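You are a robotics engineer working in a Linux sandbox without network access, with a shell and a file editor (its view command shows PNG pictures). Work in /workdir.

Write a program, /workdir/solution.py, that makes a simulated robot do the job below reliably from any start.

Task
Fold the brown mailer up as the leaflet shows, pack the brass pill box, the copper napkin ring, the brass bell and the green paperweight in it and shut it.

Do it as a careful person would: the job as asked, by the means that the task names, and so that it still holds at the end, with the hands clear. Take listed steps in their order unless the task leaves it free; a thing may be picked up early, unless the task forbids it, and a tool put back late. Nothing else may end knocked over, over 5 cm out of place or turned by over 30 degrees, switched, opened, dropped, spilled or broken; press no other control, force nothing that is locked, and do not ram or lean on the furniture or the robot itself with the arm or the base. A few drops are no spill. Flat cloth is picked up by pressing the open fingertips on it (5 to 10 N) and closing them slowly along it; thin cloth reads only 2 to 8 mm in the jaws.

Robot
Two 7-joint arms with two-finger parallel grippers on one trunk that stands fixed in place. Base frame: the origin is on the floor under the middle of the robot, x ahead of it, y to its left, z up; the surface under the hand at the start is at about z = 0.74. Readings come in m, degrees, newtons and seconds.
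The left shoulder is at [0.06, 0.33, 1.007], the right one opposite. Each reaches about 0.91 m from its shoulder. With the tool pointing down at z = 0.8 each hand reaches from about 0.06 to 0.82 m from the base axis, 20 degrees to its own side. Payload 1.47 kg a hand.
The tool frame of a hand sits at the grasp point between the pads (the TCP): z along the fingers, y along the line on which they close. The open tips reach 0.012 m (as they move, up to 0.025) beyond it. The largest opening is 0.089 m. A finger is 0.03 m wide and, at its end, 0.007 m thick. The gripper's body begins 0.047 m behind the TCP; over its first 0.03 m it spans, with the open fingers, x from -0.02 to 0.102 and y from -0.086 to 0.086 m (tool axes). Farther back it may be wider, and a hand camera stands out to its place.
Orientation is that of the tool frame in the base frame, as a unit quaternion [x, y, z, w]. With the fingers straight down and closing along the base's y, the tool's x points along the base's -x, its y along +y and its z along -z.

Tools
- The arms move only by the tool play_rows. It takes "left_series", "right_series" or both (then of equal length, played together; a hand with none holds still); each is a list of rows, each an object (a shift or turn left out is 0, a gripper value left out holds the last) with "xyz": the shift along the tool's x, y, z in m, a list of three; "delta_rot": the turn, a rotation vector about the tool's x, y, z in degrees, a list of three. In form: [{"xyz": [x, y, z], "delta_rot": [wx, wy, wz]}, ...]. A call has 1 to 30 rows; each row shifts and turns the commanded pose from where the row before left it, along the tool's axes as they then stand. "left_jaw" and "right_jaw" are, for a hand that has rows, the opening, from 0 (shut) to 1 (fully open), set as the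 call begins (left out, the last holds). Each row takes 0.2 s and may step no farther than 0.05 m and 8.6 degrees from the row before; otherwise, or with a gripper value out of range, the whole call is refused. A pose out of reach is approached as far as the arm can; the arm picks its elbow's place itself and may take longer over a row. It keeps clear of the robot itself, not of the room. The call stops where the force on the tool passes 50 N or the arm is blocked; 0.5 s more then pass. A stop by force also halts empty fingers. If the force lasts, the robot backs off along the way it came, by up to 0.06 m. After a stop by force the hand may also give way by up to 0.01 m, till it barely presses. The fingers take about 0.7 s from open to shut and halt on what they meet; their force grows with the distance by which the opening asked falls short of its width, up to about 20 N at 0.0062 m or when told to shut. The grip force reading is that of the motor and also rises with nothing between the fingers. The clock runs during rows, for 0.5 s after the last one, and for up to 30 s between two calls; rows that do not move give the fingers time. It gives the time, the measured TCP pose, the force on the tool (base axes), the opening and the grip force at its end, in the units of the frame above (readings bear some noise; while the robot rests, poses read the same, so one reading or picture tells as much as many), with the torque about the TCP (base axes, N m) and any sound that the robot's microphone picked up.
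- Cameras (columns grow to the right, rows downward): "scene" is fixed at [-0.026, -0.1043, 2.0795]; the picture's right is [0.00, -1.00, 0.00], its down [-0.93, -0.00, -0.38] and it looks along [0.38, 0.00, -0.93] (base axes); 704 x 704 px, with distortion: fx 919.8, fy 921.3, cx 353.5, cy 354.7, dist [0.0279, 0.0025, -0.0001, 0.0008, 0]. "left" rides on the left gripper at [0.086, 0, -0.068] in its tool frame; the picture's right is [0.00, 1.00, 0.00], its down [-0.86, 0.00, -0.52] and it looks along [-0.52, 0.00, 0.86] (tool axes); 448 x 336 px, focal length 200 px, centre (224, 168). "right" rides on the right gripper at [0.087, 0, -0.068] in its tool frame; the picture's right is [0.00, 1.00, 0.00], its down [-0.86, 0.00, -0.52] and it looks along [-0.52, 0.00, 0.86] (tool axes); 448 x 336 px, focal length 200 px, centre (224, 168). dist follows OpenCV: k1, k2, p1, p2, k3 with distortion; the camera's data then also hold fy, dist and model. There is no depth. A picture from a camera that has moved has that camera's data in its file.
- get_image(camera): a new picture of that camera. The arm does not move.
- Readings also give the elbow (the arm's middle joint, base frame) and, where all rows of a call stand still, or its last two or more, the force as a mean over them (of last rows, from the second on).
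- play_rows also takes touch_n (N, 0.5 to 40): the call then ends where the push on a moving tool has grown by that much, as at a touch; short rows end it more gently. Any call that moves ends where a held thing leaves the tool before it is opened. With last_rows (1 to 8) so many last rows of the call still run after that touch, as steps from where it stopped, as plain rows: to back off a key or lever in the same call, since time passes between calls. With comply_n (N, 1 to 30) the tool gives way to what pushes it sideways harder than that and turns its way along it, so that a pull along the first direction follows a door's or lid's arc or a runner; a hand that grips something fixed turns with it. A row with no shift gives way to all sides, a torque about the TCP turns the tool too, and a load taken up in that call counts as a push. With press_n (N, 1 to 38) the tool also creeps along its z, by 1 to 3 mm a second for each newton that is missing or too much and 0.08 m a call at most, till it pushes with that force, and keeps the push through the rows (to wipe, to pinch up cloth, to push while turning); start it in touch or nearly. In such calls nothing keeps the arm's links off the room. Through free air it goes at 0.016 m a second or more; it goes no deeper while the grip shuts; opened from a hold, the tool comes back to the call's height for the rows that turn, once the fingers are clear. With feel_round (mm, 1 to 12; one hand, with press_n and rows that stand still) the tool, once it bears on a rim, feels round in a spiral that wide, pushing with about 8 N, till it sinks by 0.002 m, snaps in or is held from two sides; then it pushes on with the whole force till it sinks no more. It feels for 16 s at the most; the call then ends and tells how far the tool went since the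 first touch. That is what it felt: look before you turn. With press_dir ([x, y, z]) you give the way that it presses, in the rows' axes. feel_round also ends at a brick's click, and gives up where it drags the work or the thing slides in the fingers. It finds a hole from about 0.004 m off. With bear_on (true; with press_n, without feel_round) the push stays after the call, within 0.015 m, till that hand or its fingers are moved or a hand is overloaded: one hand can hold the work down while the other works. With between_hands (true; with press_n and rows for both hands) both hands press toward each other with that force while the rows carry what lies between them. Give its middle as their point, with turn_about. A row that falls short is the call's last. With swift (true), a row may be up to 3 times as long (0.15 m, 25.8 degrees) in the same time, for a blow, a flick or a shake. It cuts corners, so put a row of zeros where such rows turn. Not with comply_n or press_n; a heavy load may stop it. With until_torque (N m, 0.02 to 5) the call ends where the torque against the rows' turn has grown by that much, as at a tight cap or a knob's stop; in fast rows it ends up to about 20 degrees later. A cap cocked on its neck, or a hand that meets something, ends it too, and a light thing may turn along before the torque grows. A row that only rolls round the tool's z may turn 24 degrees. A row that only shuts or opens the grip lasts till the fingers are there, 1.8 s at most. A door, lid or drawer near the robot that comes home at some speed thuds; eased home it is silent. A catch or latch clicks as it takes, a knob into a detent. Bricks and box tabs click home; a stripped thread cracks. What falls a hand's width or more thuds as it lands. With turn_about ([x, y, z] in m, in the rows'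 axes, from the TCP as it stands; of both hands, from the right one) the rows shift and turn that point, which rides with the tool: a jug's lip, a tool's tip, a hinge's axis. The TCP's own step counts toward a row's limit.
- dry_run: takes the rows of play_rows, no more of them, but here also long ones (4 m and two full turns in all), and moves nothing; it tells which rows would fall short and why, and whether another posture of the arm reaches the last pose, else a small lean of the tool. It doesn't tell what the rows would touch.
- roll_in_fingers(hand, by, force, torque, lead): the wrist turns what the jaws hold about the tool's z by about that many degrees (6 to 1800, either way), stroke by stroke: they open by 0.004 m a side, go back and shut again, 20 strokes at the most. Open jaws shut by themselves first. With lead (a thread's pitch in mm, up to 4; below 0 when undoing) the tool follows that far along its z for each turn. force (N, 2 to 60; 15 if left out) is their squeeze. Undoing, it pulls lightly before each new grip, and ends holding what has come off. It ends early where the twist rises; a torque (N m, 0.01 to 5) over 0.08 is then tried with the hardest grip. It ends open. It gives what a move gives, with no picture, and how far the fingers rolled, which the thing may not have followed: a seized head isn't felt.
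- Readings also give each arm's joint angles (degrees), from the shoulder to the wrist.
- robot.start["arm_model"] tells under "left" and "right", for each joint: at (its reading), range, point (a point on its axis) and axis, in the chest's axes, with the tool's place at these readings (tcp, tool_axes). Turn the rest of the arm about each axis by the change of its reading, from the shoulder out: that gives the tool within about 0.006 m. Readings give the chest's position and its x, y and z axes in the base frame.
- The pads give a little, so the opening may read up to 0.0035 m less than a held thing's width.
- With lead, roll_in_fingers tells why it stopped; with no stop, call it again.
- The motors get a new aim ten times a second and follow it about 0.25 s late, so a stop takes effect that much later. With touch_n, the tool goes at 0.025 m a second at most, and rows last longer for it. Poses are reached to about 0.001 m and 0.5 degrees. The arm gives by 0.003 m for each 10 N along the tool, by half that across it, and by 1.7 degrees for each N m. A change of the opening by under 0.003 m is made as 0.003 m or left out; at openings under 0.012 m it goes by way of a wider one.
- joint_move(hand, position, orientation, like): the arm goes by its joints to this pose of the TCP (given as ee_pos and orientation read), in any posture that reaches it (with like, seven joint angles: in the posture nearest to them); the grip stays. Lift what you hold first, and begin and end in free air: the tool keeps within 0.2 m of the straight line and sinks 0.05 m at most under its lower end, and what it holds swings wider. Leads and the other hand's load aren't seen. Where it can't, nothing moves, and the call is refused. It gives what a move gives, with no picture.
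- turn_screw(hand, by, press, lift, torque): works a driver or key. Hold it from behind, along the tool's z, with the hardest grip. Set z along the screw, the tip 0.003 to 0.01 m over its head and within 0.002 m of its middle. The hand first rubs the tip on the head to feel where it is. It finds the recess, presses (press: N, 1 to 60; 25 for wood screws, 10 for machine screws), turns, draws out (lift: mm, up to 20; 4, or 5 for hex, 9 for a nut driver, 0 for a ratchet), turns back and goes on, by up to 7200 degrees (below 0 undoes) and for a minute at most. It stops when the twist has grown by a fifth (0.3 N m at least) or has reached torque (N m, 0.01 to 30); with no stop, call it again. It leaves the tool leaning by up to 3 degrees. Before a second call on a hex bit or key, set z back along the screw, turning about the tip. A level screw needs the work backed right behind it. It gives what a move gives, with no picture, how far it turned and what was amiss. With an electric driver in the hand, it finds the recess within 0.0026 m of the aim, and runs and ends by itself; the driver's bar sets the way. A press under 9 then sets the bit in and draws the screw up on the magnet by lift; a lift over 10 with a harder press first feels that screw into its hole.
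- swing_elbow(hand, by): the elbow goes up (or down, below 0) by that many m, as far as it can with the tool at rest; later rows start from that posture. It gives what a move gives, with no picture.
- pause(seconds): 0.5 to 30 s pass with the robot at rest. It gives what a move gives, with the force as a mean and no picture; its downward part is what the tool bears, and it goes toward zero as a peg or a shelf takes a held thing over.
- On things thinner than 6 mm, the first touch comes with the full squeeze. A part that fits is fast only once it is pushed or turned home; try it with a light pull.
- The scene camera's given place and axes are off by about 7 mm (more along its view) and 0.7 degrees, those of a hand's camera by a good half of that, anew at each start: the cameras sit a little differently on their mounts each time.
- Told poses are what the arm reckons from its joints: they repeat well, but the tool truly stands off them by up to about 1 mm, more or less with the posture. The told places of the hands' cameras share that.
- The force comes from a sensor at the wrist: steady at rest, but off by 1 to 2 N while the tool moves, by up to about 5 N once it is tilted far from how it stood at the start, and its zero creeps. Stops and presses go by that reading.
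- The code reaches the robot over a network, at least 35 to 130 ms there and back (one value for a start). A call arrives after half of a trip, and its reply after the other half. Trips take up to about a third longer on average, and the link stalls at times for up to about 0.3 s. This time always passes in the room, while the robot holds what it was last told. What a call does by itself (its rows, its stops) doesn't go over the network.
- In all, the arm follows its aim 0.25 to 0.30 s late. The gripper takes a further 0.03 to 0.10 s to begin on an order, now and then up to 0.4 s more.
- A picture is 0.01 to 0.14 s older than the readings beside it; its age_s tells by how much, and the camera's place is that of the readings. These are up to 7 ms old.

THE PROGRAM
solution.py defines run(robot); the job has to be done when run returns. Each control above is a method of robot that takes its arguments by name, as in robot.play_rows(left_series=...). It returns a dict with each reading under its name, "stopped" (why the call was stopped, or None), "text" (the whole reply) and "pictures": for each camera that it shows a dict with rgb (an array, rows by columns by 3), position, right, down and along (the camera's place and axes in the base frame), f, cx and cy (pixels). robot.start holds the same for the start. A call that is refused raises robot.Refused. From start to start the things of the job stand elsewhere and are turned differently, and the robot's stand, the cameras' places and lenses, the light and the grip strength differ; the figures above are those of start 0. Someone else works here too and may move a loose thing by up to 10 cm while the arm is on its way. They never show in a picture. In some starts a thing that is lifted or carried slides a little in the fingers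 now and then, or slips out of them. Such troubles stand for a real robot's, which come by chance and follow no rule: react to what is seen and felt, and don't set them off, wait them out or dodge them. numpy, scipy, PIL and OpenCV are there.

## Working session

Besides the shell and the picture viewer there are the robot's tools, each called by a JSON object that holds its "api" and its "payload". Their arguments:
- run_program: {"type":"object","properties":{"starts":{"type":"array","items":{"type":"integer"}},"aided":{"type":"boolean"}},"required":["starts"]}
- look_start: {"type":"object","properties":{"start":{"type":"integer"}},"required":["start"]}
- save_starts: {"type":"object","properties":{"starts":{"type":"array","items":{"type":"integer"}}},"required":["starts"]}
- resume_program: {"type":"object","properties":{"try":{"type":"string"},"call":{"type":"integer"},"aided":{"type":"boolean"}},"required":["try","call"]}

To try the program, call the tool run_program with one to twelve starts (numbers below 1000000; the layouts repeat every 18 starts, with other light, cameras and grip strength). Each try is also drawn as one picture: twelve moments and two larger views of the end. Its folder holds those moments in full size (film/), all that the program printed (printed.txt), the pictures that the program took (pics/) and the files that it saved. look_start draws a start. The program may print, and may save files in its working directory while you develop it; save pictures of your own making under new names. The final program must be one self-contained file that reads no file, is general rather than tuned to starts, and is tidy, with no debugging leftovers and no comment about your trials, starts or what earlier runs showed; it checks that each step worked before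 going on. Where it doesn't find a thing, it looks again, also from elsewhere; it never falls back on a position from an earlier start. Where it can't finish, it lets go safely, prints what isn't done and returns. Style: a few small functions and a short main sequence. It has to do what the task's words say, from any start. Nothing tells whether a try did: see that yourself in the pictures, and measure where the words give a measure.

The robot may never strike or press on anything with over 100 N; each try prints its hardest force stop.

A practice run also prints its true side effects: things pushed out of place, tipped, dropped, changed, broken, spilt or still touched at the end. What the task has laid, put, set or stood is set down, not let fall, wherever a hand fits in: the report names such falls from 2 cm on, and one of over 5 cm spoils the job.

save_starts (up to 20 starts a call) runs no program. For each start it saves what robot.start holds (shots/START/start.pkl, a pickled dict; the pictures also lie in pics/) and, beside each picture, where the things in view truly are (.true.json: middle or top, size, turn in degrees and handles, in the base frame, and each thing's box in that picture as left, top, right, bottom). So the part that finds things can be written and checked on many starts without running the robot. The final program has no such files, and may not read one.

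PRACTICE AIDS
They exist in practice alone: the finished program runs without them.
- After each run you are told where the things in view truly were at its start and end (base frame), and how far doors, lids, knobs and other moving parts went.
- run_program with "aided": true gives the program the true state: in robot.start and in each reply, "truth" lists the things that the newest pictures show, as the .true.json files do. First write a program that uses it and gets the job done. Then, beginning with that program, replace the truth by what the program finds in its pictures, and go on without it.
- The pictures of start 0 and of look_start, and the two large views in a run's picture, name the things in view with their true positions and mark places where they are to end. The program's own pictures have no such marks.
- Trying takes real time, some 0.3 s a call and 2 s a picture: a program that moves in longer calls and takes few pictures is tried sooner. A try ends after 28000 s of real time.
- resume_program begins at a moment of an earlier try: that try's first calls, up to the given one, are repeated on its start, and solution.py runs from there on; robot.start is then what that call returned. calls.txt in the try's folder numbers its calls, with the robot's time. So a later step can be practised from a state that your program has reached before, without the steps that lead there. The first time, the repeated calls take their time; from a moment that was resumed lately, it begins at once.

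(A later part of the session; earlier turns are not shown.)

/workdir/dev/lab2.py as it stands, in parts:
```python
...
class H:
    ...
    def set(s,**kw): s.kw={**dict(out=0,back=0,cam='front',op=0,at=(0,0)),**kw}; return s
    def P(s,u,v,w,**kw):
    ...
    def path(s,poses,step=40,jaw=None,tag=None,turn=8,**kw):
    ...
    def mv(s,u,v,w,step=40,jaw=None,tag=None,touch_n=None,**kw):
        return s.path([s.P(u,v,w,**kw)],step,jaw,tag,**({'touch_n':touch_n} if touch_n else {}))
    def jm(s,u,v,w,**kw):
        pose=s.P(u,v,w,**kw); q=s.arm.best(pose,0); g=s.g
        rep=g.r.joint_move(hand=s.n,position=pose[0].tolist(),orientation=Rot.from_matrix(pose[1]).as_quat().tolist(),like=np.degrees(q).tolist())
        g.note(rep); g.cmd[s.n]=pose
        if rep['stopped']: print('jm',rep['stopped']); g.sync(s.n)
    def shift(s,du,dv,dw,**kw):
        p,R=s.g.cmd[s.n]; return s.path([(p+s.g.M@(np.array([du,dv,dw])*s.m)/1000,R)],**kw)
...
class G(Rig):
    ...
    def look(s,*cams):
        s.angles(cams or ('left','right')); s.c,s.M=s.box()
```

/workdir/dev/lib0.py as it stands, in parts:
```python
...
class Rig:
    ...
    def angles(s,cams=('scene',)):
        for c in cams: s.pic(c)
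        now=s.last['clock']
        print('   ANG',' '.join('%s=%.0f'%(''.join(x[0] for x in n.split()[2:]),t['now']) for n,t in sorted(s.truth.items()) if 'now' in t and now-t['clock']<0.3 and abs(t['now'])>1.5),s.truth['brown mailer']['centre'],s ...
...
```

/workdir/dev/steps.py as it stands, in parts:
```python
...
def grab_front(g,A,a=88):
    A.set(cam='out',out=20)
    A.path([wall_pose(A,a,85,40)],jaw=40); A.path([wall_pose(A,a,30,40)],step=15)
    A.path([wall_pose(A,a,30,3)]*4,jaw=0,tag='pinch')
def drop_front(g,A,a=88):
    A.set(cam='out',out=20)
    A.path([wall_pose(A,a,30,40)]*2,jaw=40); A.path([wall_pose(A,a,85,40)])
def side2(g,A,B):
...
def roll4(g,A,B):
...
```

```bash
cd /workdir; ls; ls dev runs | head -120
```

```text
dev
pics
runs
shots
solution.py
start0
dev:
e1.py
e10.py
e11.py
e12.py
e13.py
e14.py
e2.py
e3.py
e4.py
e5.py
e6.py
e7.py
e8.py
e9.py
geom0.py
kin.py
lab2.py
lib0.py
mk.sh
mont.py
rect.py
steps.py
top.py

runs:
002_start7
003_start7
004_start7
005_start7
006_start7
007_start7
008_start7
009_start6
010_start7
011_start7
012_start7
013_start7
014_start7
015_start7
016_start9
017_start17
018_start17
019_start17
020_start9
021_start17
022_start9
023_start17
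024_start17
025_start17
026_start17
027_start17
028_start17
029_start17
030_start17
031_start17
032_start17
033_start17
034_start17
035_start17
036_start17
037_start17
038_start17
039_start17
040_start17
041_start17
042_start17
043_start17
044_start17
045_start17
046_start17
047_start17
048_start17
049_start17
050_start17
051_start17
052_start7
053_start17
```

```bash
cd /workdir; cat dev/lib0.py dev/kin.py dev/lab2.py
```

```text
import numpy as np, cv2, time, re
from scipy.spatial.transform import Rotation as Rot
np.set_printoptions(precision=4,suppress=True,linewidth=160)
UP=np.array([0,0,1.])
def unit(v): v=np.asarray(v,float); return v/np.linalg.norm(v)
def frame(z,x):
    z=unit(z); x=np.asarray(x,float); x=unit(x-z*(x@z)); return np.column_stack([x,np.cross(z,x),z])
def tip_len(opening):
    y=opening/2+0.026-0.035
    return np.sqrt(0.055**2-y*y)-0.042039+0.012
class Rig:
    def __init__(s,robot):
        s.r=robot; s.last=robot.start; s.cmd={}; s.truth={}; s.note(robot.start)
        for h in('left','right'): s.sync(h)
    def note(s,rep):
        s.last={**s.last,**rep}
        t=rep.get('truth')
        if t:
            if isinstance(t,dict): t=t['things']
            for x in t: s.truth[x['name']]=dict(x,clock=s.last['clock'])
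    def pose(s,h): return np.array(s.last[h+'_ee_pos']),Rot.from_quat(s.last[h+'_orientation']).as_matrix()
    def force(s,h): return np.array(s.last[h+'_ft_force'])
    def sync(s,h): s.cmd[h]=s.pose(h)
    def play(s,paths,jaws={},**kw):
        n=max(len(p) for p in paths.values())
        for i in range(0,n,30):
            a={}; sent={}
            for h,path in paths.items():
                path=(path+[path[-1]]*(n-len(path)))[i:i+30]
                p,R=s.cmd[h]; rows=[]
                for q,Q in path:
                    rows.append({'xyz':(R.T@(q-p)).tolist(),'delta_rot':Rot.from_matrix(R.T@Q).as_rotvec(degrees=True).tolist()}); p,R=q,Q
                a[h+'_series']=rows; sent[h]=[s.cmd[h]]+path; s.cmd[h]=(p,R)
                if h in jaws and i==0: a[h+'_jaw']=float(np.clip(jaws[h]/0.0888,0,1))
            rep=s.r.play_rows(**a,**kw); s.note(rep)
            if rep['stopped']:
                print("   stopped:",rep["stopped"][:90]) if "as was asked" not in rep["stopped"] else 0
                if 'passed its limit' in rep['stopped']: raise SystemError('force')
                m=re.search(r'row (\d+)',rep['stopped'])
                for h in paths:
                    if m and "row's line" in rep['stopped']:
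                        k=int(m.group(1)); A,B=sent[h][k-1:k+1]; d=B[0]-A[0]
                        t=(s.pose(h)[0]-A[0])@d/max(d@d,1e-12)
                        s.cmd[h]=(A[0]+t*d,A[1]@Rot.from_rotvec(np.clip(t,0,1)*Rot.from_matrix(A[1].T@B[1]).as_rotvec()).as_matrix())
                    else: s.sync(h)
                return rep['stopped']
        for h in paths:
            if np.linalg.norm(s.force(h))<2 and np.linalg.norm(s.pose(h)[0]-s.cmd[h][0])>.0035: print('   resync',h,s.pose(h)[0]-s.cmd[h][0]); s.sync(h)
    def line(s,a,b,n):
        w=Rot.from_matrix(a[1].T@b[1]).as_rotvec()
        return [(a[0]+(b[0]-a[0])*t,a[1]@Rot.from_rotvec(w*t).as_matrix()) for t in np.arange(1,n+1)/n]
    def go(s,goals,jaws={},step=0.04,turn=8,**kw):
        n=1
        for h,(p,R) in goals.items():
            c=s.cmd[h]
            n=max(n,int(np.ceil(np.linalg.norm(p-c[0])/step)),int(np.ceil(np.degrees(Rot.from_matrix(c[1].T@R).magnitude())/turn)))
        return s.play({h:s.line(s.cmd[h],g,n) for h,g in goals.items()},jaws,**kw)
    def pic(s,cam):
        rep=s.r.get_image(camera=cam); s.note(rep); return rep['pictures'][cam]
    def angles(s,cams=('scene',)):
        for c in cams: s.pic(c)
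        now=s.last['clock']
        print('   ANG',' '.join('%s=%.0f'%(''.join(x[0] for x in n.split()[2:]),t['now']) for n,t in sorted(s.truth.items()) if 'now' in t and now-t['clock']<0.3 and abs(t['now'])>1.5),s.truth['brown mailer']['centre'],s.truth['brown mailer']['yaw'],s.truth['brown mailer']['tilt'])
    def box(s):
        m=s.truth['brown mailer']; a=np.radians(m['yaw'])
        return np.array([*m['centre'][:2],0.74]),Rot.from_euler('z',a).as_matrix()
def sd(a): return np.sin(np.radians(a))
def cd(a): return np.cos(np.radians(a))
class Lab(Rig):
    def __init__(s,robot):
        super().__init__(robot); s.c,s.M=s.box(); s.off={'left':np.zeros(3),'right':np.zeros(3)}
    def P(s,h,p,z=(0,0,-1),x=(0,-1,0),op=0,off=(0,0,0)):
        R=s.M@frame(z,x); o=np.array(off)/1000+[0,0,tip_len(op/1000)]; s.off[h]=o
        return s.c+s.M@np.array(p)/1000-R@o,R
    def pt(s,h):
        p,R=s.pose(h); return s.M.T@(p+R@s.off[h]-s.c)*1000
    def F(s,h): return s.M.T@s.force(h)
    def show(s,h,tag=''):
        p,R=s.pose(h); print(tag,h,'pt',s.pt(h).round(1),'err',(s.M.T@(p-s.cmd[h][0])*1000).round(1),'rot',(s.M.T@Rot.from_matrix(R@s.cmd[h][1].T).as_rotvec(degrees=True)).round(1),'F',s.F(h).round(1),'op',s.last[h+'_opening'],'t',s.last['clock'])
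        for l in s.last['text'].split('\n'):
            if 'reach' in l or 'sound' in l or 'hear' in l or 'click' in l: print('     !',l)
    def mv(s,h,p,z=(0,0,-1),x=(0,-1,0),op=0,off=(0,0,0),jaw=None,tag=None,**kw):
        r=s.go({h:s.P(h,p,z,x,op,off)},{} if jaw is None else {h:jaw/1000},**kw)
        if tag is not None: s.show(h,tag)
        return r
    def hold(s,h,n=15): s.play({h:[s.cmd[h]]*8},press_n=n,bear_on=True,press_dir=(s.cmd[h][1].T@-UP).tolist())
    def jaw(s,h,op,n=3): s.play({h:[s.cmd[h]]*n},{h:op/1000})
    def jm(s,h,p,z=(0,0,-1),x=(0,-1,0),op=0,off=(0,0,0),jaw=None,tag=None):
        pose=s.P(h,p,z,x,op,off)
        arm=Arm(s.r.start['arm_model'][h],np.array(s.r.start['chest position']))
        q=arm.best(pose,0)
        rep=s.r.joint_move(hand=h,position=pose[0].tolist(),orientation=Rot.from_matrix(pose[1]).as_quat().tolist(),like=np.degrees(q).tolist())
        s.note(rep); s.cmd[h]=pose
        print('jm',h,np.degrees(q).round(),rep[h+'_joint angles'],rep['stopped'] or '')
        if rep['stopped']: s.sync(h)
        if jaw is not None: s.jaw(h,jaw)
        if tag is not None: s.show(h,tag)
    def bear(s,h,F,n=3):
        F=np.array(F,float)
        for k in range(n):
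            want=F*min(1,(k+1)/2)
            e=s.M@((s.F(h)-want)*np.array([.6,.6,.4]))/1000
            p,R=s.cmd[h]; s.play({h:[(p+e,R)]})
        s.show(h,'bear')
class Arm:
    def __init__(s,model,chest):
        s.at=np.radians(model['at']); s.lim=np.radians(model['range'])
        s.pts=np.array(model['point'])+chest; s.axes=np.array(model['axis'])
        s.tcp=np.array(model['tcp'])+chest; s.R=np.array(model['tool_axes']).T
        s.K=[np.cross(np.eye(3),a) for a in s.axes]
    def fk(s,q):
        R=np.eye(3); t=np.zeros(3); P=[]; A=[]
        for p,a,K,d in zip(s.pts,s.axes,s.K,q-s.at):
            P.append(R@p+t); A.append(R@a)
            R=R@(np.eye(3)+np.sin(d)*K+(1-np.cos(d))*K@K); t=P[-1]-R@p
        return R@s.tcp+t,R@s.R,np.array(P),np.array(A)
    def ik(s,pose,q,pref,W=np.array([.3,.3,1,.1,.3,.1,.05]),n=60):
        q=q.copy()
        for i in range(n):
            p,R,P,A=s.fk(q)
            e=np.r_[pose[0]-p,0.3*Rot.from_matrix(pose[1]@R.T).as_rotvec()]
            J=np.vstack([np.cross(A,p-P).T,0.3*A.T])
            Ji=J.T@np.linalg.inv(J@J.T+1e-5*np.eye(6))
            m=np.radians(30)
            gq=W*(pref-q)+4*(np.maximum(s.lim[:,0]+m-q,0)-np.maximum(q-s.lim[:,1]+m,0))
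            d=Ji@e+(0.3 if i<n-6 else 0)*(gq-Ji@J@gq)
            q=np.clip(q+d*min(1,0.4/np.abs(d).max()),s.lim[:,0],s.lim[:,1])
        return q,np.linalg.norm(e)
    def best(s,pose,side):
        az=np.arctan2(pose[0][1]-s.pts[0][1],pose[0][0]-s.pts[0][0])*s.axes[0][2]
        pref=np.array([az+.35,-.2,-.35,2,0,1.2,0]); out=[]
        for j7 in(-2.2,0,2.2):
            q0=pref.copy(); q0[6]=j7
            q,e=s.ik(pose,q0,pref)
            margin=np.degrees(np.minimum(q-s.lim[:,0],s.lim[:,1]-q).min())
            if e<1e-3: out.append((min(margin,30)-10*abs(q[2]-pref[2]),q))
        return max(out,key=lambda o:o[0])[1] if out else None
CAM={'out':(1,0,0),'in':(-1,0,0),'front':(0,-1,0),'back':(0,1,0)}
class H:
    def __init__(s,g,name):
        s.g=g; s.n=name; s.s=1 if name=='right' else -1; s.m=np.array([s.s,1,1]); s.o=np.zeros(3)
        s.kw=dict(out=0,back=0,cam='front',op=0,at=(0,0))
        if 'arm_model' in g.r.start: s.arm=Arm(g.r.start['arm_model'][name],np.array(g.r.start['chest position']))
    def set(s,**kw): s.kw={**dict(out=0,back=0,cam='front',op=0,at=(0,0)),**kw}; return s
    def P(s,u,v,w,**kw):
        k={**s.kw,**kw}; g=s.g
        z=-np.array([np.tan(np.radians(k['out'])),np.tan(np.radians(k['back'])),1])
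        if k.get('ax') is not None: z=-np.array(k['ax'],float)
        cam=CAM[k['cam']] if isinstance(k['cam'],str) else k['cam'] if np.ndim(k['cam']) else (cd(k['cam']),sd(k['cam']),0)
        R=g.M@frame(z*s.m,np.array(cam)*s.m)
        s.o=np.array([k['at'][0]/1000,s.s*k['at'][1]/1000,tip_len(k['op']/1000)])
        if k.get('pad') is not None: s.o[1]+=np.sign(R[:,1]@g.M@(np.array([*k['pad'],0])*s.m))*k['op']/2000
        return g.c+g.M@(np.array([u,v,w])*s.m)/1000-R@s.o,R
    def pt(s):
        p,R=s.g.pose(s.n); return s.g.M.T@(p+R@s.o-s.g.c)*1000*s.m
    def F(s): return s.g.M.T@s.g.force(s.n)*s.m
    def show(s,tag=''):
        L=s.g.last
        print(tag,s.n[0],s.pt().round(1),'F',s.F().round(1),'op',round(L[s.n+'_opening']*1000,1),'t',L['clock'])
    def warn(s):
        for l in s.g.last['text'].split('\n'):
            if not re.match('(clock|left_|right_|chest|left joints|right joints|stop)',l): print('     !',l[-150:])
    def path(s,poses,step=40,jaw=None,tag=None,turn=8,**kw):
        g=s.g; rows=[]; c=g.cmd[s.n]
        for p in poses:
            n=max(1,int(np.ceil(np.linalg.norm(p[0]-c[0])*1000/step)),int(np.ceil(np.degrees(Rot.from_matrix(c[1].T@p[1]).magnitude())/turn)))
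            rows+=g.line(c,p,n); c=p
        r=g.play({s.n:rows},{} if jaw is None else {s.n:jaw/1000},**kw); s.warn()
        if 'out of reach' in g.last['text']: raise SystemError('reach')
        if tag is not None: s.show(tag)
        return r
    def mv(s,u,v,w,step=40,jaw=None,tag=None,touch_n=None,**kw):
        return s.path([s.P(u,v,w,**kw)],step,jaw,tag,**({'touch_n':touch_n} if touch_n else {}))
    def jm(s,u,v,w,**kw):
        pose=s.P(u,v,w,**kw); q=s.arm.best(pose,0); g=s.g
        rep=g.r.joint_move(hand=s.n,position=pose[0].tolist(),orientation=Rot.from_matrix(pose[1]).as_quat().tolist(),like=np.degrees(q).tolist())
        g.note(rep); g.cmd[s.n]=pose
        if rep['stopped']: print('jm',rep['stopped']); g.sync(s.n)
    def shift(s,du,dv,dw,**kw):
        p,R=s.g.cmd[s.n]; return s.path([(p+s.g.M@(np.array([du,dv,dw])*s.m)/1000,R)],**kw)
    def jaw(s,op,n=3,tag=None):
        s.g.play({s.n:[s.g.cmd[s.n]]*n},{s.n:op/1000}); s.warn()
        if tag is not None: s.show(tag)
    def hold(s,u,v,N=35,top=40):
        s.path([s.P(u,v,top),s.P(u,v,12),s.P(u,v,6),s.P(u,v,1)]); s.held=(u,v)
        for want in (N*.9,N,N):
            s.shift(*((s.F()-(0,0,want))*(.6,.6,.5)))
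        s.show('hold')
    def release(s,top=40):
        s.path([s.P(*s.held,6),s.P(*s.held,top)],step=15)
class G(Rig):
    def __init__(s,robot):
        super().__init__(robot)
        if 'brown mailer' not in s.truth:
            for c in('left','right','scene'): s.pic(c)
        s.c,s.M=s.box(); s.L=H(s,'left'); s.R=H(s,'right')
    def look(s,*cams):
        s.angles(cams or ('left','right')); s.c,s.M=s.box()
```

```bash
cd /workdir; cat dev/steps.py dev/e14.py dev/mk.sh
```

```text
def pry(g,A,B,hinge,d,r,dig=7,to=55,brace=0):
    """hinge point (u,v); d outward unit dir; r panel length"""
    hinge=np.array(hinge,float); d=np.array(d,float)
    P=lambda e,w: B.P(*(hinge+d*e),w)
    k=lambda a: np.interp(a,(0,16,34,60),(0,-1,0,4))
    for rate in (4,4,2,1,.5):
        B.path([P(r+7,25),P(r+7,8),P(r+6,-.5),P(r,-.5)])
        e=r-dig; p,R=g.cmd[A.n]; out=g.M@(np.array([*d,0])*B.m)
        g.go({B.n:P(e,-.5),A.n:(p+out*brace/1000,R)},step=.004); B.show('edge')
        B.path([P((e+k(a))*cd(a),(e+k(a))*sd(a)) for a in [*np.arange(6,34,rate),*np.arange(34,to+1,5)]],tag='lift')
        ok=np.linalg.norm(B.F())>3.5
        g.go({B.n:P((r+8)*cd(to),(r+8)*sd(to)),A.n:(p,R)},step=.008)
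        B.path([P(r+12,30),P(r+12,8)])
        g.look(B.n)
        if ok: return
def front_wall(g,A,B):
    A.set(out=28,back=14,cam='out').mv(40,20,90)
    B.set(cam='out',op=40,pad=(0,-1),back=-7,out=0).jm(27,-125,80); B.jaw(40)
    A.hold(-5,5,32)
    pry(g,A,B,(27,-59),(0,-1),57,dig=10,to=60,brace=4)
    g.look(B.n)
    A.release(); A.hold(10,25,25)
    B.set(cam='out',back=-10,out=15); B.path([B.P(35,-130,45)]*2,jaw=0)
    B.path([B.P(35,-135,5)]+[B.P(35,-59-57*cd(a)-5,max(5,57*sd(a)-9)) for a in (14,22,30,40,50)]+[B.P(35,-59-44*cd(a)-6*sd(a),1.5+44*sd(a)-6*cd(a)) for a in(90,105,120)],step=12,tag='120')
    for a in (130,140):
        B.mv(35,-59-44*cd(a)-6*sd(a),1.5+44*sd(a)-6*cd(a),tag=a); g.look(B.n)
    B.path([B.P(35,-65,48),B.P(35,-100,50),B.P(35,-105,90)],step=20)
    g.look(B.n)
    A.release()
def ears(g,A,B):
    A.set(out=15,cam='out'); A.mv(50,0,90); A.hold(20,0,20)
    B.set(cam='front',out=42).jm(170,-100,90)
    for k in (-1,1):
        B.path([B.P(165,k*105,40),B.P(128,k*105,10)])
        for p in ((125,55,14),(112,30,26),(95,25,30),(70,27,30),(58,30,30)):
            B.mv(p[0],k*p[1],p[2],step=15)
        B.mv(55,k*40,26,step=15,tag='ear'); g.look(A.n)
        B.path([B.P(100,k*10,35),B.P(165,0,40)],step=20)
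        g.look(A.n,B.n)
    A.release(90)
def wing_pose(B,th,al,be,s=129,e=22,op=3):
    t=np.array([0,cd(th),sd(th)]); n=np.array([0,-sd(th),cd(th)]); d=np.array([cd(al),0,0])+sd(al)*n
    return B.P(*(np.array([82,59,1.5])+s*t+e*d),ax=cd(be)*d+sd(be)*t,cam=t,op=op,pad=None,at=(0,0))
def wing(g,A,B):
    A.set(out=20,cam='out').jm(40,120,90); A.jaw(0)
    B.set(cam='back',op=70,pad=(1,0),out=4).jm(140,188,100); B.jaw(70)
    A.hold(40,186,28)
    pry(g,A,B,(82,188),(1,0),48.5,dig=6,to=65)
    A.release(60)
    g.look(B.n)
    B.path([B.P(150,188,70),wing_pose(B,0,48,0,e=70,op=44)],jaw=44)
    B.path([wing_pose(B,0,48,0,e=30,op=44)],tag='in')
    B.path([wing_pose(B,0,48,0,e=26,op=3)]*4,jaw=0,tag='pinch')
    g.look(B.n)
def raise_lid(g,A,B):
    A.set(out=25,back=-35,cam=35); A.mv(50,-20,80); A.hold(30,-45,26)
    for th0 in (0,30,60,90):
        B.path([wing_pose(B,th,max(0,48-th*.6),th*.25,e=26) for th in (th0+10,th0+20,th0+30)],tag=th0+30); A.show()
    B.path([wing_pose(B,136,0,30,e=26)],tag=136);g.look(A.n)
    B.path([wing_pose(B,th,max(0,48-th*.4),th*.25,e=26) for th in range(120,59,-10)],tag='back')
    B.jaw(20); B.path([wing_pose(B,60,24,15,e=80)])
    g.look(B.n,A.n,'scene')
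    A.release(80)
def side_up(g,A,B):
    A.set(out=15,cam='out'); A.mv(40,0,90)
    B.set(cam='front',op=40,pad=(1,0),out=7).jm(225,0,70); B.jaw(40)
    A.hold(20,0,30)
    pry(g,A,B,(155,0),(1,0),58.5,dig=8,to=55,brace=2)
    B.set(cam='front',out=30); B.path([B.P(235,0,30)]*2,jaw=0)
    B.path([B.P(230,0,5)]+[B.P(93+r*cd(a),0,r*sd(a)) for a,r in ((2,122),(10,112),(20,105))],step=12,tag=20); g.look(A.n)
    for a,r in ((40,98),(60,95),(80,95),(100,95)):
        B.mv(93+r*cd(a),0,r*sd(a),step=12,tag=a); g.look(A.n)
def ear_clamp(g,A):
    A.set(cam='out',op=88,out=5,back=-2)
    A.path([A.P(40,0,100,op=0),A.P(97,0,100,op=0)]); A.path([A.P(97,0,80)]*2,jaw=88)
    A.mv(97,0,62,step=6)
    for op,w in ((76,58),(64,55),(52,51),(42,48),(32,44),(24,40)):
        t=(88-op)/64
        A.path([A.P(97-25*t*t,3*t,w,op=op,back=-2-7*t)],jaw=op)
    A.shift(0,0,-5,tag='clamp'); g.look('left','right')
def side_arc(B,a): return B.P(93+76*cd(a),0,1.5+76*sd(a),out=np.interp(a,(10,100),(30,5)))
def side_up2(g,A,B):
    B.set(cam='front',op=44,pad=(1,0),out=10); B.path([B.P(235,0,30)]*2,jaw=44)
    B.path([B.P(222,0,25),B.P(220,0,5)]+[B.P(157+54*cd(a)-2,0,max(5,56*sd(a)-9)) for a in (14,22,30,40,52)]+[B.P(168,0,8,out=30)],step=8,tag='wedge'); g.look(A.n)
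    B.path([side_arc(B,a) for a in range(10,125,10)],tag='raised'); g.look(A.n)
    B.path([side_arc(B,a) for a in range(110,49,-15)]); g.look(A.n)
def side_roll(g,A,B):
    B.path([side_arc(B,a) for a in range(60,91,10)],tag='again'); g.angles([A.n,B.n])
    for u,w,op,out in ((96,66,44,0),(96,56,44,0),(96,45,42,0),(96,30,38,0),(96,12,34,0),(96,10,24,0),(96,10,16,0),(94,10,6,0)):
        B.path([B.P(u,0,w,op=op,out=out)],step=6,jaw=op,tag=(w,op)); g.angles([A.n,B.n])
        if np.linalg.norm(B.F())>20: break
    B.jaw(30); g.look(A.n,B.n,'scene')
def side_roll2(g,A,B,cams=None):
    cams=cams or [A.n,B.n]
    B.set(cam='front',op=40,pad=(-1,0),out=20)
    B.path([B.P(200,0,120),B.P(190,0,50)],jaw=40)
    B.path([B.P(99+100*cd(a),0,100*sd(a)) for a in range(40,91,10)],step=15,tag='up'); g.angles(cams)
    for u,w,out in ((85,98,15),(70,85,10),(66,64,0),(82,60,0),(82,56,0),(82,53,0),(62,50,0),(57,40,0)):
        B.path([B.P(u,0,w,out=out)],step=8,tag=(u,w)); g.angles(cams)
        if np.linalg.norm(B.F())>20: return
    B.set(cam='front',pad=(1,0))
    for u,w,op in ((96,25,36),(95,10,32),(95,8,24),(95,8,16),(95,8,12),(95,8,6)):
        B.path([B.P(u,0,w,op=op)],step=6,jaw=op,tag=(w,op)); g.angles(cams)
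        if np.linalg.norm(B.F())>20: break
    B.jaw(30); g.look(A.n,B.n,'scene')
def wall_pose(A,a,r,op,lift=0): return A.P(35,-59-r*cd(a)+lift*lift/236,1.5+r*sd(a)+lift,back=a-90,op=op)
def side_up3(g,A,B):
    A.set(cam='out',out=15)
    B.set(cam='front',out=40); B.path([B.P(250,-20,40)],jaw=0)
    A.path([wall_pose(A,70,80,50)],jaw=50); A.path([wall_pose(A,70,26,50)],step=15)
    A.path([wall_pose(A,70,24,3)]*4,jaw=0,tag='pinch'); g.angles([A.n,B.n])
    A.path([wall_pose(A,75,24,3,h) for h in(8,16,24)],tag='lifted'); g.angles([A.n,B.n])
    B.path([B.P(235,-20,7),B.P(201,-20,7)],step=15,tag='under')
    A.path([wall_pose(A,75,24,3,h) for h in(16,8,0,-4)],tag='down'); g.angles([A.n,B.n])
    for a,r in ((15,108),(30,106),(50,102),(70,98),(90,95)):
        B.mv(93+r*cd(a),-20+a/4.5,r*sd(a),step=12,tag=a,out=np.interp(a,(50,90),(40,20))); g.angles([A.n,B.n])
    B.path([B.P(93+105*cd(a),0,105*sd(a),out=30) for a in(70,50,30,20)]); g.angles([A.n,B.n])
    A.path([wall_pose(A,75,26,3)]); A.path([wall_pose(A,75,26,40)]*2,jaw=40); A.path([wall_pose(A,75,85,40)])
    g.look(A.n,B.n)
def side_roll3(g,A,B,cams=None):
    cams=cams or [A.n,B.n]
    B.set(cam='front',op=40,pad=(-1,0),out=20)
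    B.path([B.P(200,0,40,out=25)]*2,jaw=40)
    B.path([B.P(99+100*cd(a),0,100*sd(a)) for a in range(30,91,10)],step=15,tag='up'); g.angles(cams)
    for u,w,out in ((85,96,15),(70,85,10),(62,68,5),(60,55,0),(58,40,0)):
        B.path([B.P(u,0,w,out=out)],step=8,tag=(u,w)); g.angles(cams)
        if np.linalg.norm(B.F())>20: return
    B.set(cam='front',pad=(1,0))
    for u,w,op in ((96,25,36),(96,12,32),(96,10,24),(96,10,16),(95,10,6)):
        B.path([B.P(u,0,w,op=op)],step=6,jaw=op,tag=(w,op)); g.angles(cams)
        if np.linalg.norm(B.F())>20: break
    B.jaw(30); g.look(A.n,B.n,'scene')
def fine(g,side='right'):
    for c in('left','right'): g.pic(c)
    a=[g.truth[f'brown mailer {side} '+n]['now'] for n in('outer wall','wall top','inner wall')]; s=np.cumsum(a)
    print('    ',a,[round(g.last['clock']-g.truth[f'brown mailer {side} '+n]['clock']) for n in('outer wall','wall top','inner wall')],'tab u %.2f w %.2f'%(93.2+cd(s)@[58,7,59],1.5+sd(s)@[58,7,59]),'T',(g.M.T@g.last[side+'_torque']).round(2),g.last[side+'_grip_force'])
def grab_front(g,A,a=88):
    A.set(cam='out',out=20)
    A.path([wall_pose(A,a,85,40)],jaw=40); A.path([wall_pose(A,a,30,40)],step=15)
    A.path([wall_pose(A,a,30,3)]*4,jaw=0,tag='pinch')
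def drop_front(g,A,a=88):
    A.set(cam='out',out=20)
    A.path([wall_pose(A,a,30,40)]*2,jaw=40); A.path([wall_pose(A,a,85,40)])
def side2(g,A,B):
    cams=[A.n,B.n]
    B.set(cam='front',op=44,pad=(1,0),out=33).jm(250,0,60); B.jaw(44)
    A.path([A.P(35,-60,31.5+h,back=-2,op=3) for h in(10,20,28)],tag='lifted'); g.angles(cams)
    B.path([B.P(235,0,7),B.P(203,0,7)],step=15,tag='under')
    g.go({A.n:A.P(35,-60,28,back=-2,op=3),B.n:B.P(200,0,10)},step=.008); B.show('down'); g.angles(cams)
    for a,r,o in ((15,102,33),(30,95,33),(50,88,30),(70,80,20),(90,78,8)):
        B.mv(93+r*cd(a),0,r*sd(a),step=12,tag=a,out=o); g.angles(cams)
    B.path([B.P(93+r*cd(a),0,r*sd(a),out=o) for a,r,o in ((70,85,20),(50,95,30),(35,110,35),(30,135,35))]); g.angles(cams)
def roll4(g,A,B):
    cams=[A.n,B.n]
    B.set(cam='front',op=40,pad=(-1,0),out=20)
    B.path([B.P(225,0,90,out=25),B.P(215,0,40,out=25)],jaw=40)
    B.path([B.P(99+100*cd(a),0,100*sd(a)) for a in range(30,91,10)],step=15,tag='up'); g.angles(cams)
    B.path([B.P(u,0,w,out=out) for u,w,out in ((85,96,15),(70,85,10),(62,68,5),(60,55,0),(58,40,0))],step=8,tag='over'); g.angles(cams)
    B.set(cam='front',pad=(1,0))
    for u,v,w,op,b in ((96,10,26,36,-15),(96,25,19,28,-30),(96,25,18,18,-30)):
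        B.path([B.P(u,v,w,op=op,back=b)],step=6,jaw=op,tag=(w,op)); fine(g,B.n)
    B.set(cam='front',back=-30,op=10)
    B.path([B.P(90,25,18)]*3,jaw=7,tag='sq'); fine(g,B.n)
    for want in (10,20,30,36,41,45):
        B.shift(*((B.F()-(0,0,want))*(.3,.3,.36)),tag=want)
        if 'click' in g.last['text']: break
    fine(g,B.n)
    B.path([B.P(90,25,16)]); B.path([B.P(90,25,16)]*2,jaw=24); B.path([B.P(90,10,50,back=-15),B.P(90,0,85,back=0)]); fine(g,B.n)
def run(robot):
    g=G(robot); g.look('left','right')
    A=g.R; B=g.L; cams=[A.n,B.n]
    A.set(cam='out',out=20).jm(60,-60,100)
    grab_front(g,A)
    B.path([wing_pose(B,90,20,30,e=80)],jaw=30); B.path([wing_pose(B,90,20,30,e=26)]); B.jaw(0,tag='wing')
    B.path([wing_pose(B,90,a,30,e=26) for a in(10,0,-10,-20,-28)],tag='bent'); g.angles(cams)
    B.path([wing_pose(B,90,a,30,e=26) for a in(-15,0)]); B.jaw(30); B.path([wing_pose(B,90,0,30,e=90)]); g.angles(cams)
    side2(g,A,B)
    roll4(g,A,B)
    drop_front(g,A); g.look('left','right','scene')
cat dev/lib0.py dev/kin.py dev/lab2.py dev/steps.py dev/$1.py > solution.py
cat >> solution.py <<'E2'
_run=run
def run(robot):
    try: _run(robot)
    except SystemError as e: print('ABORT',e)
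E2
```

```bash
cd /workdir; sed -i "s/    A.set(cam='out',out=20).jm(60,-60,100)/    A.shift(0,0,70); A.set(cam='out',out=20).jm(60,-60,140)/" dev/e14.py; sh dev/mk.sh e14; cat runs/051_start17/calls.txt | tail -5
```

```text
307 254.8 s play_rows
308 254.8 s get_image
309 254.9 s get_image
310 254.9 s get_image
311 255.0 s get_image
```

{"api": "resume_program", "payload": {"try": "051_start17", "call": 311, "aided": true}}

```text
start 17: the program ran to its end; ended at 274 s after 11 calls; force stops 0; side effects: order box front is still touched; order box left dust is still touched; picture: runs/054_start17/film.png
truly, at the start (base frame, m): brown mailer middle [0.475, -0.036, 0.741], turned -85.0 degrees; brass pill box middle [0.407, 0.306, 0.751], turned 72.0 degrees; brown mailer inside top [0.479, -0.036, 0.743], turned -85.0 degrees; copper napkin ring middle [0.607, 0.298, 0.753], turned 92.0 degrees; brass bell middle [0.394, -0.298, 0.756], turned -61.0 degrees; green paperweight middle [0.634, -0.183, 0.749], turned 23.0 degrees; brown mailer left inner wall middle [0.459, 0.15, 0.741], turned to 0.0 degrees (shut 90.0, open 0.0); brown mailer left wall top middle [0.461, 0.118, 0.741], turned to 0.0 degrees (shut 90.0, open 0.0); brown mailer left outer wall middle [0.464, 0.086, 0.741], turned to -0.0 degrees (shut 90.0, open 0.0); brown mailer left back ear middle [0.551, 0.087, 0.741], turned to 0.0 degrees (shut 90.0, open 0.0); brown mailer left front ear middle [0.378, 0.072, 0.741], turned to -0.0 degrees (shut 90.0, open 0.0); brown mailer right front ear middle [0.398, -0.16, 0.741], turned to -0.0 degrees (shut 90.0, open 0.0); brown mailer right wall top middle [0.488, -0.191, 0.741], turned to 0.0 degrees (shut 90.0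, open 0.0); brown mailer right inner wall middle [0.491, -0.222, 0.741], turned to 0.0 degrees (shut 90.0, open 0.0); brown mailer right outer wall middle [0.485, -0.159, 0.741], turned to -0.0 degrees (shut 90.0, open 0.0); brown mailer left lid wing middle [0.641, 0.082, 0.741], turned to 0.0 degrees (shut 90.0, open 0.0)
truly, at the end (base frame, m): brown mailer middle [0.487, -0.046, 0.742], turned -91.0 degrees; brass pill box middle [0.407, 0.306, 0.751], turned 72.0 degrees; brown mailer inside top [0.491, -0.046, 0.743], turned -91.0 degrees; copper napkin ring middle [0.607, 0.298, 0.753], turned 92.0 degrees; brass bell middle [0.392, -0.377, 0.756], turned -60.0 degrees; green paperweight middle [0.634, -0.183, 0.749], turned 23.0 degrees; brown mailer left lid wing middle [0.555, 0.055, 0.858], turned to -17.7 degrees (shut 90.0, open 0.0); brown mailer front wall middle [0.428, -0.045, 0.77], turned to 88.4 degrees (shut 90.0, open 0.0); brown mailer right front ear middle [0.452, -0.136, 0.77], turned to 89.5 degrees (shut 90.0, open 0.0); brown mailer right wall top middle [0.486, -0.137, 0.8], turned to 90.1 degrees (shut 90.0, open 0.0); brown mailer right inner wall middle [0.486, -0.133, 0.771], turned to 89.2 degrees (shut 90.0, open 0.0); brown mailer right outer wall middle [0.486, -0.14, 0.771], turned to 89.5 degrees (shut 90.0, open 0.0); brown mailer left back ear middle [0.522, 0.046, 0.769], turned to 82.4 degrees (shut 90.0, open 0.0); brown mailer back wall middle [0.547, -0.047, 0.771], turned to 89.9 degrees (shut 90.0, open 0.0); brown mailer lid middle [0.546, -0.047, 0.857], turned to 0.3 degrees (shut 90.0, open 0.0); brown mailer tuck flap middle [0.547, -0.047, 0.94], turned to -1.2 degrees (shut 90.0, open 0.0)
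truly, parts that move: brown mailer left inner wall turns from 90 (shut) to 0 (open) degrees: 0 at the start, 0 to 0 on the way, -0 at the end; brown mailer left wall top turns from 90 (shut) to 0 (open) degrees: 0 at the start, 0 to 0 on the way, -0 at the end; brown mailer left outer wall turns from 90 (shut) to 0 (open) degrees: -0 at the start, -0 to 0.5 on the way, 0.5 at the end; brown mailer left back ear turns from 90 (shut) to 0 (open) degrees: 0 at the start, 0 to 82.4 on the way, 82.4 at the end; brown mailer left front ear turns from 90 (shut) to 0 (open) degrees: -0 at the start, -0 to 80.8 on the way, 80.8 at the end; brown mailer right front ear turns from 90 (shut) to 0 (open) degrees: -0 at the start, -0 to 89.5 on the way, 89.5 at the end; brown mailer right wall top turns from 90 (shut) to 0 (open) degrees: 0 at the start, 0 to 90.1 on the way, 90.1 at the end; brown mailer right inner wall turns from 90 (shut) to 0 (open) degrees: 0 at the start, 0 to 89.2 on the way, 89.2 at the end
   ANG lbe=82 lfe=81 llw=19 rfe=90 riw=89 row=90 rwt=90 [0.488, -0.046, 0.741] -91.0 0
pinch r [ 34.9 -60.1  31.5] F [-0.8 -0.6 -0.1] op 2.9 t 262.3
wing l [106.8  50.2 130.7] F [ 0.8  1.2 -0.3] op 2.9 t 271.8
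   resync left [-0.0081  0.0037  0.0004]
     ! left hand out of reach, approached as far as the arm can: row 9 (row 9: the arm is stretched; short by 0.003 m and 4.0 degrees)
ABORT reach
```

```bash
cd /workdir; tail -3 runs/054_start17/calls.txt; cat > dev/e14.py <<'E'
def run(robot):
    g=G(robot); g.look('left','right')
    A=g.R; B=g.L; cams=[A.n,B.n]
    A.shift(0,0,70); A.set(cam='out',out=20).jm(60,-60,140)
    grab_front(g,A)
    B.set(cam='out',out=20)
    B.path([B.P(150,20,150)],jaw=0); B.path([B.P(116,30,125)])
    for v in (55,65,75,85,92):
        B.mv(116,v,125,step=10,tag=v); g.angles(cams)
    B.mv(116,30,125); B.mv(200,0,125); g.angles(cams)
    side2(g,A,B)
    roll4(g,A,B)
    drop_front(g,A); g.look('left','right','scene')
E
sh dev/mk.sh e14
```

```text
320 269.4 s play_rows
321 271.8 s play_rows
322 274.2 s play_rows
```

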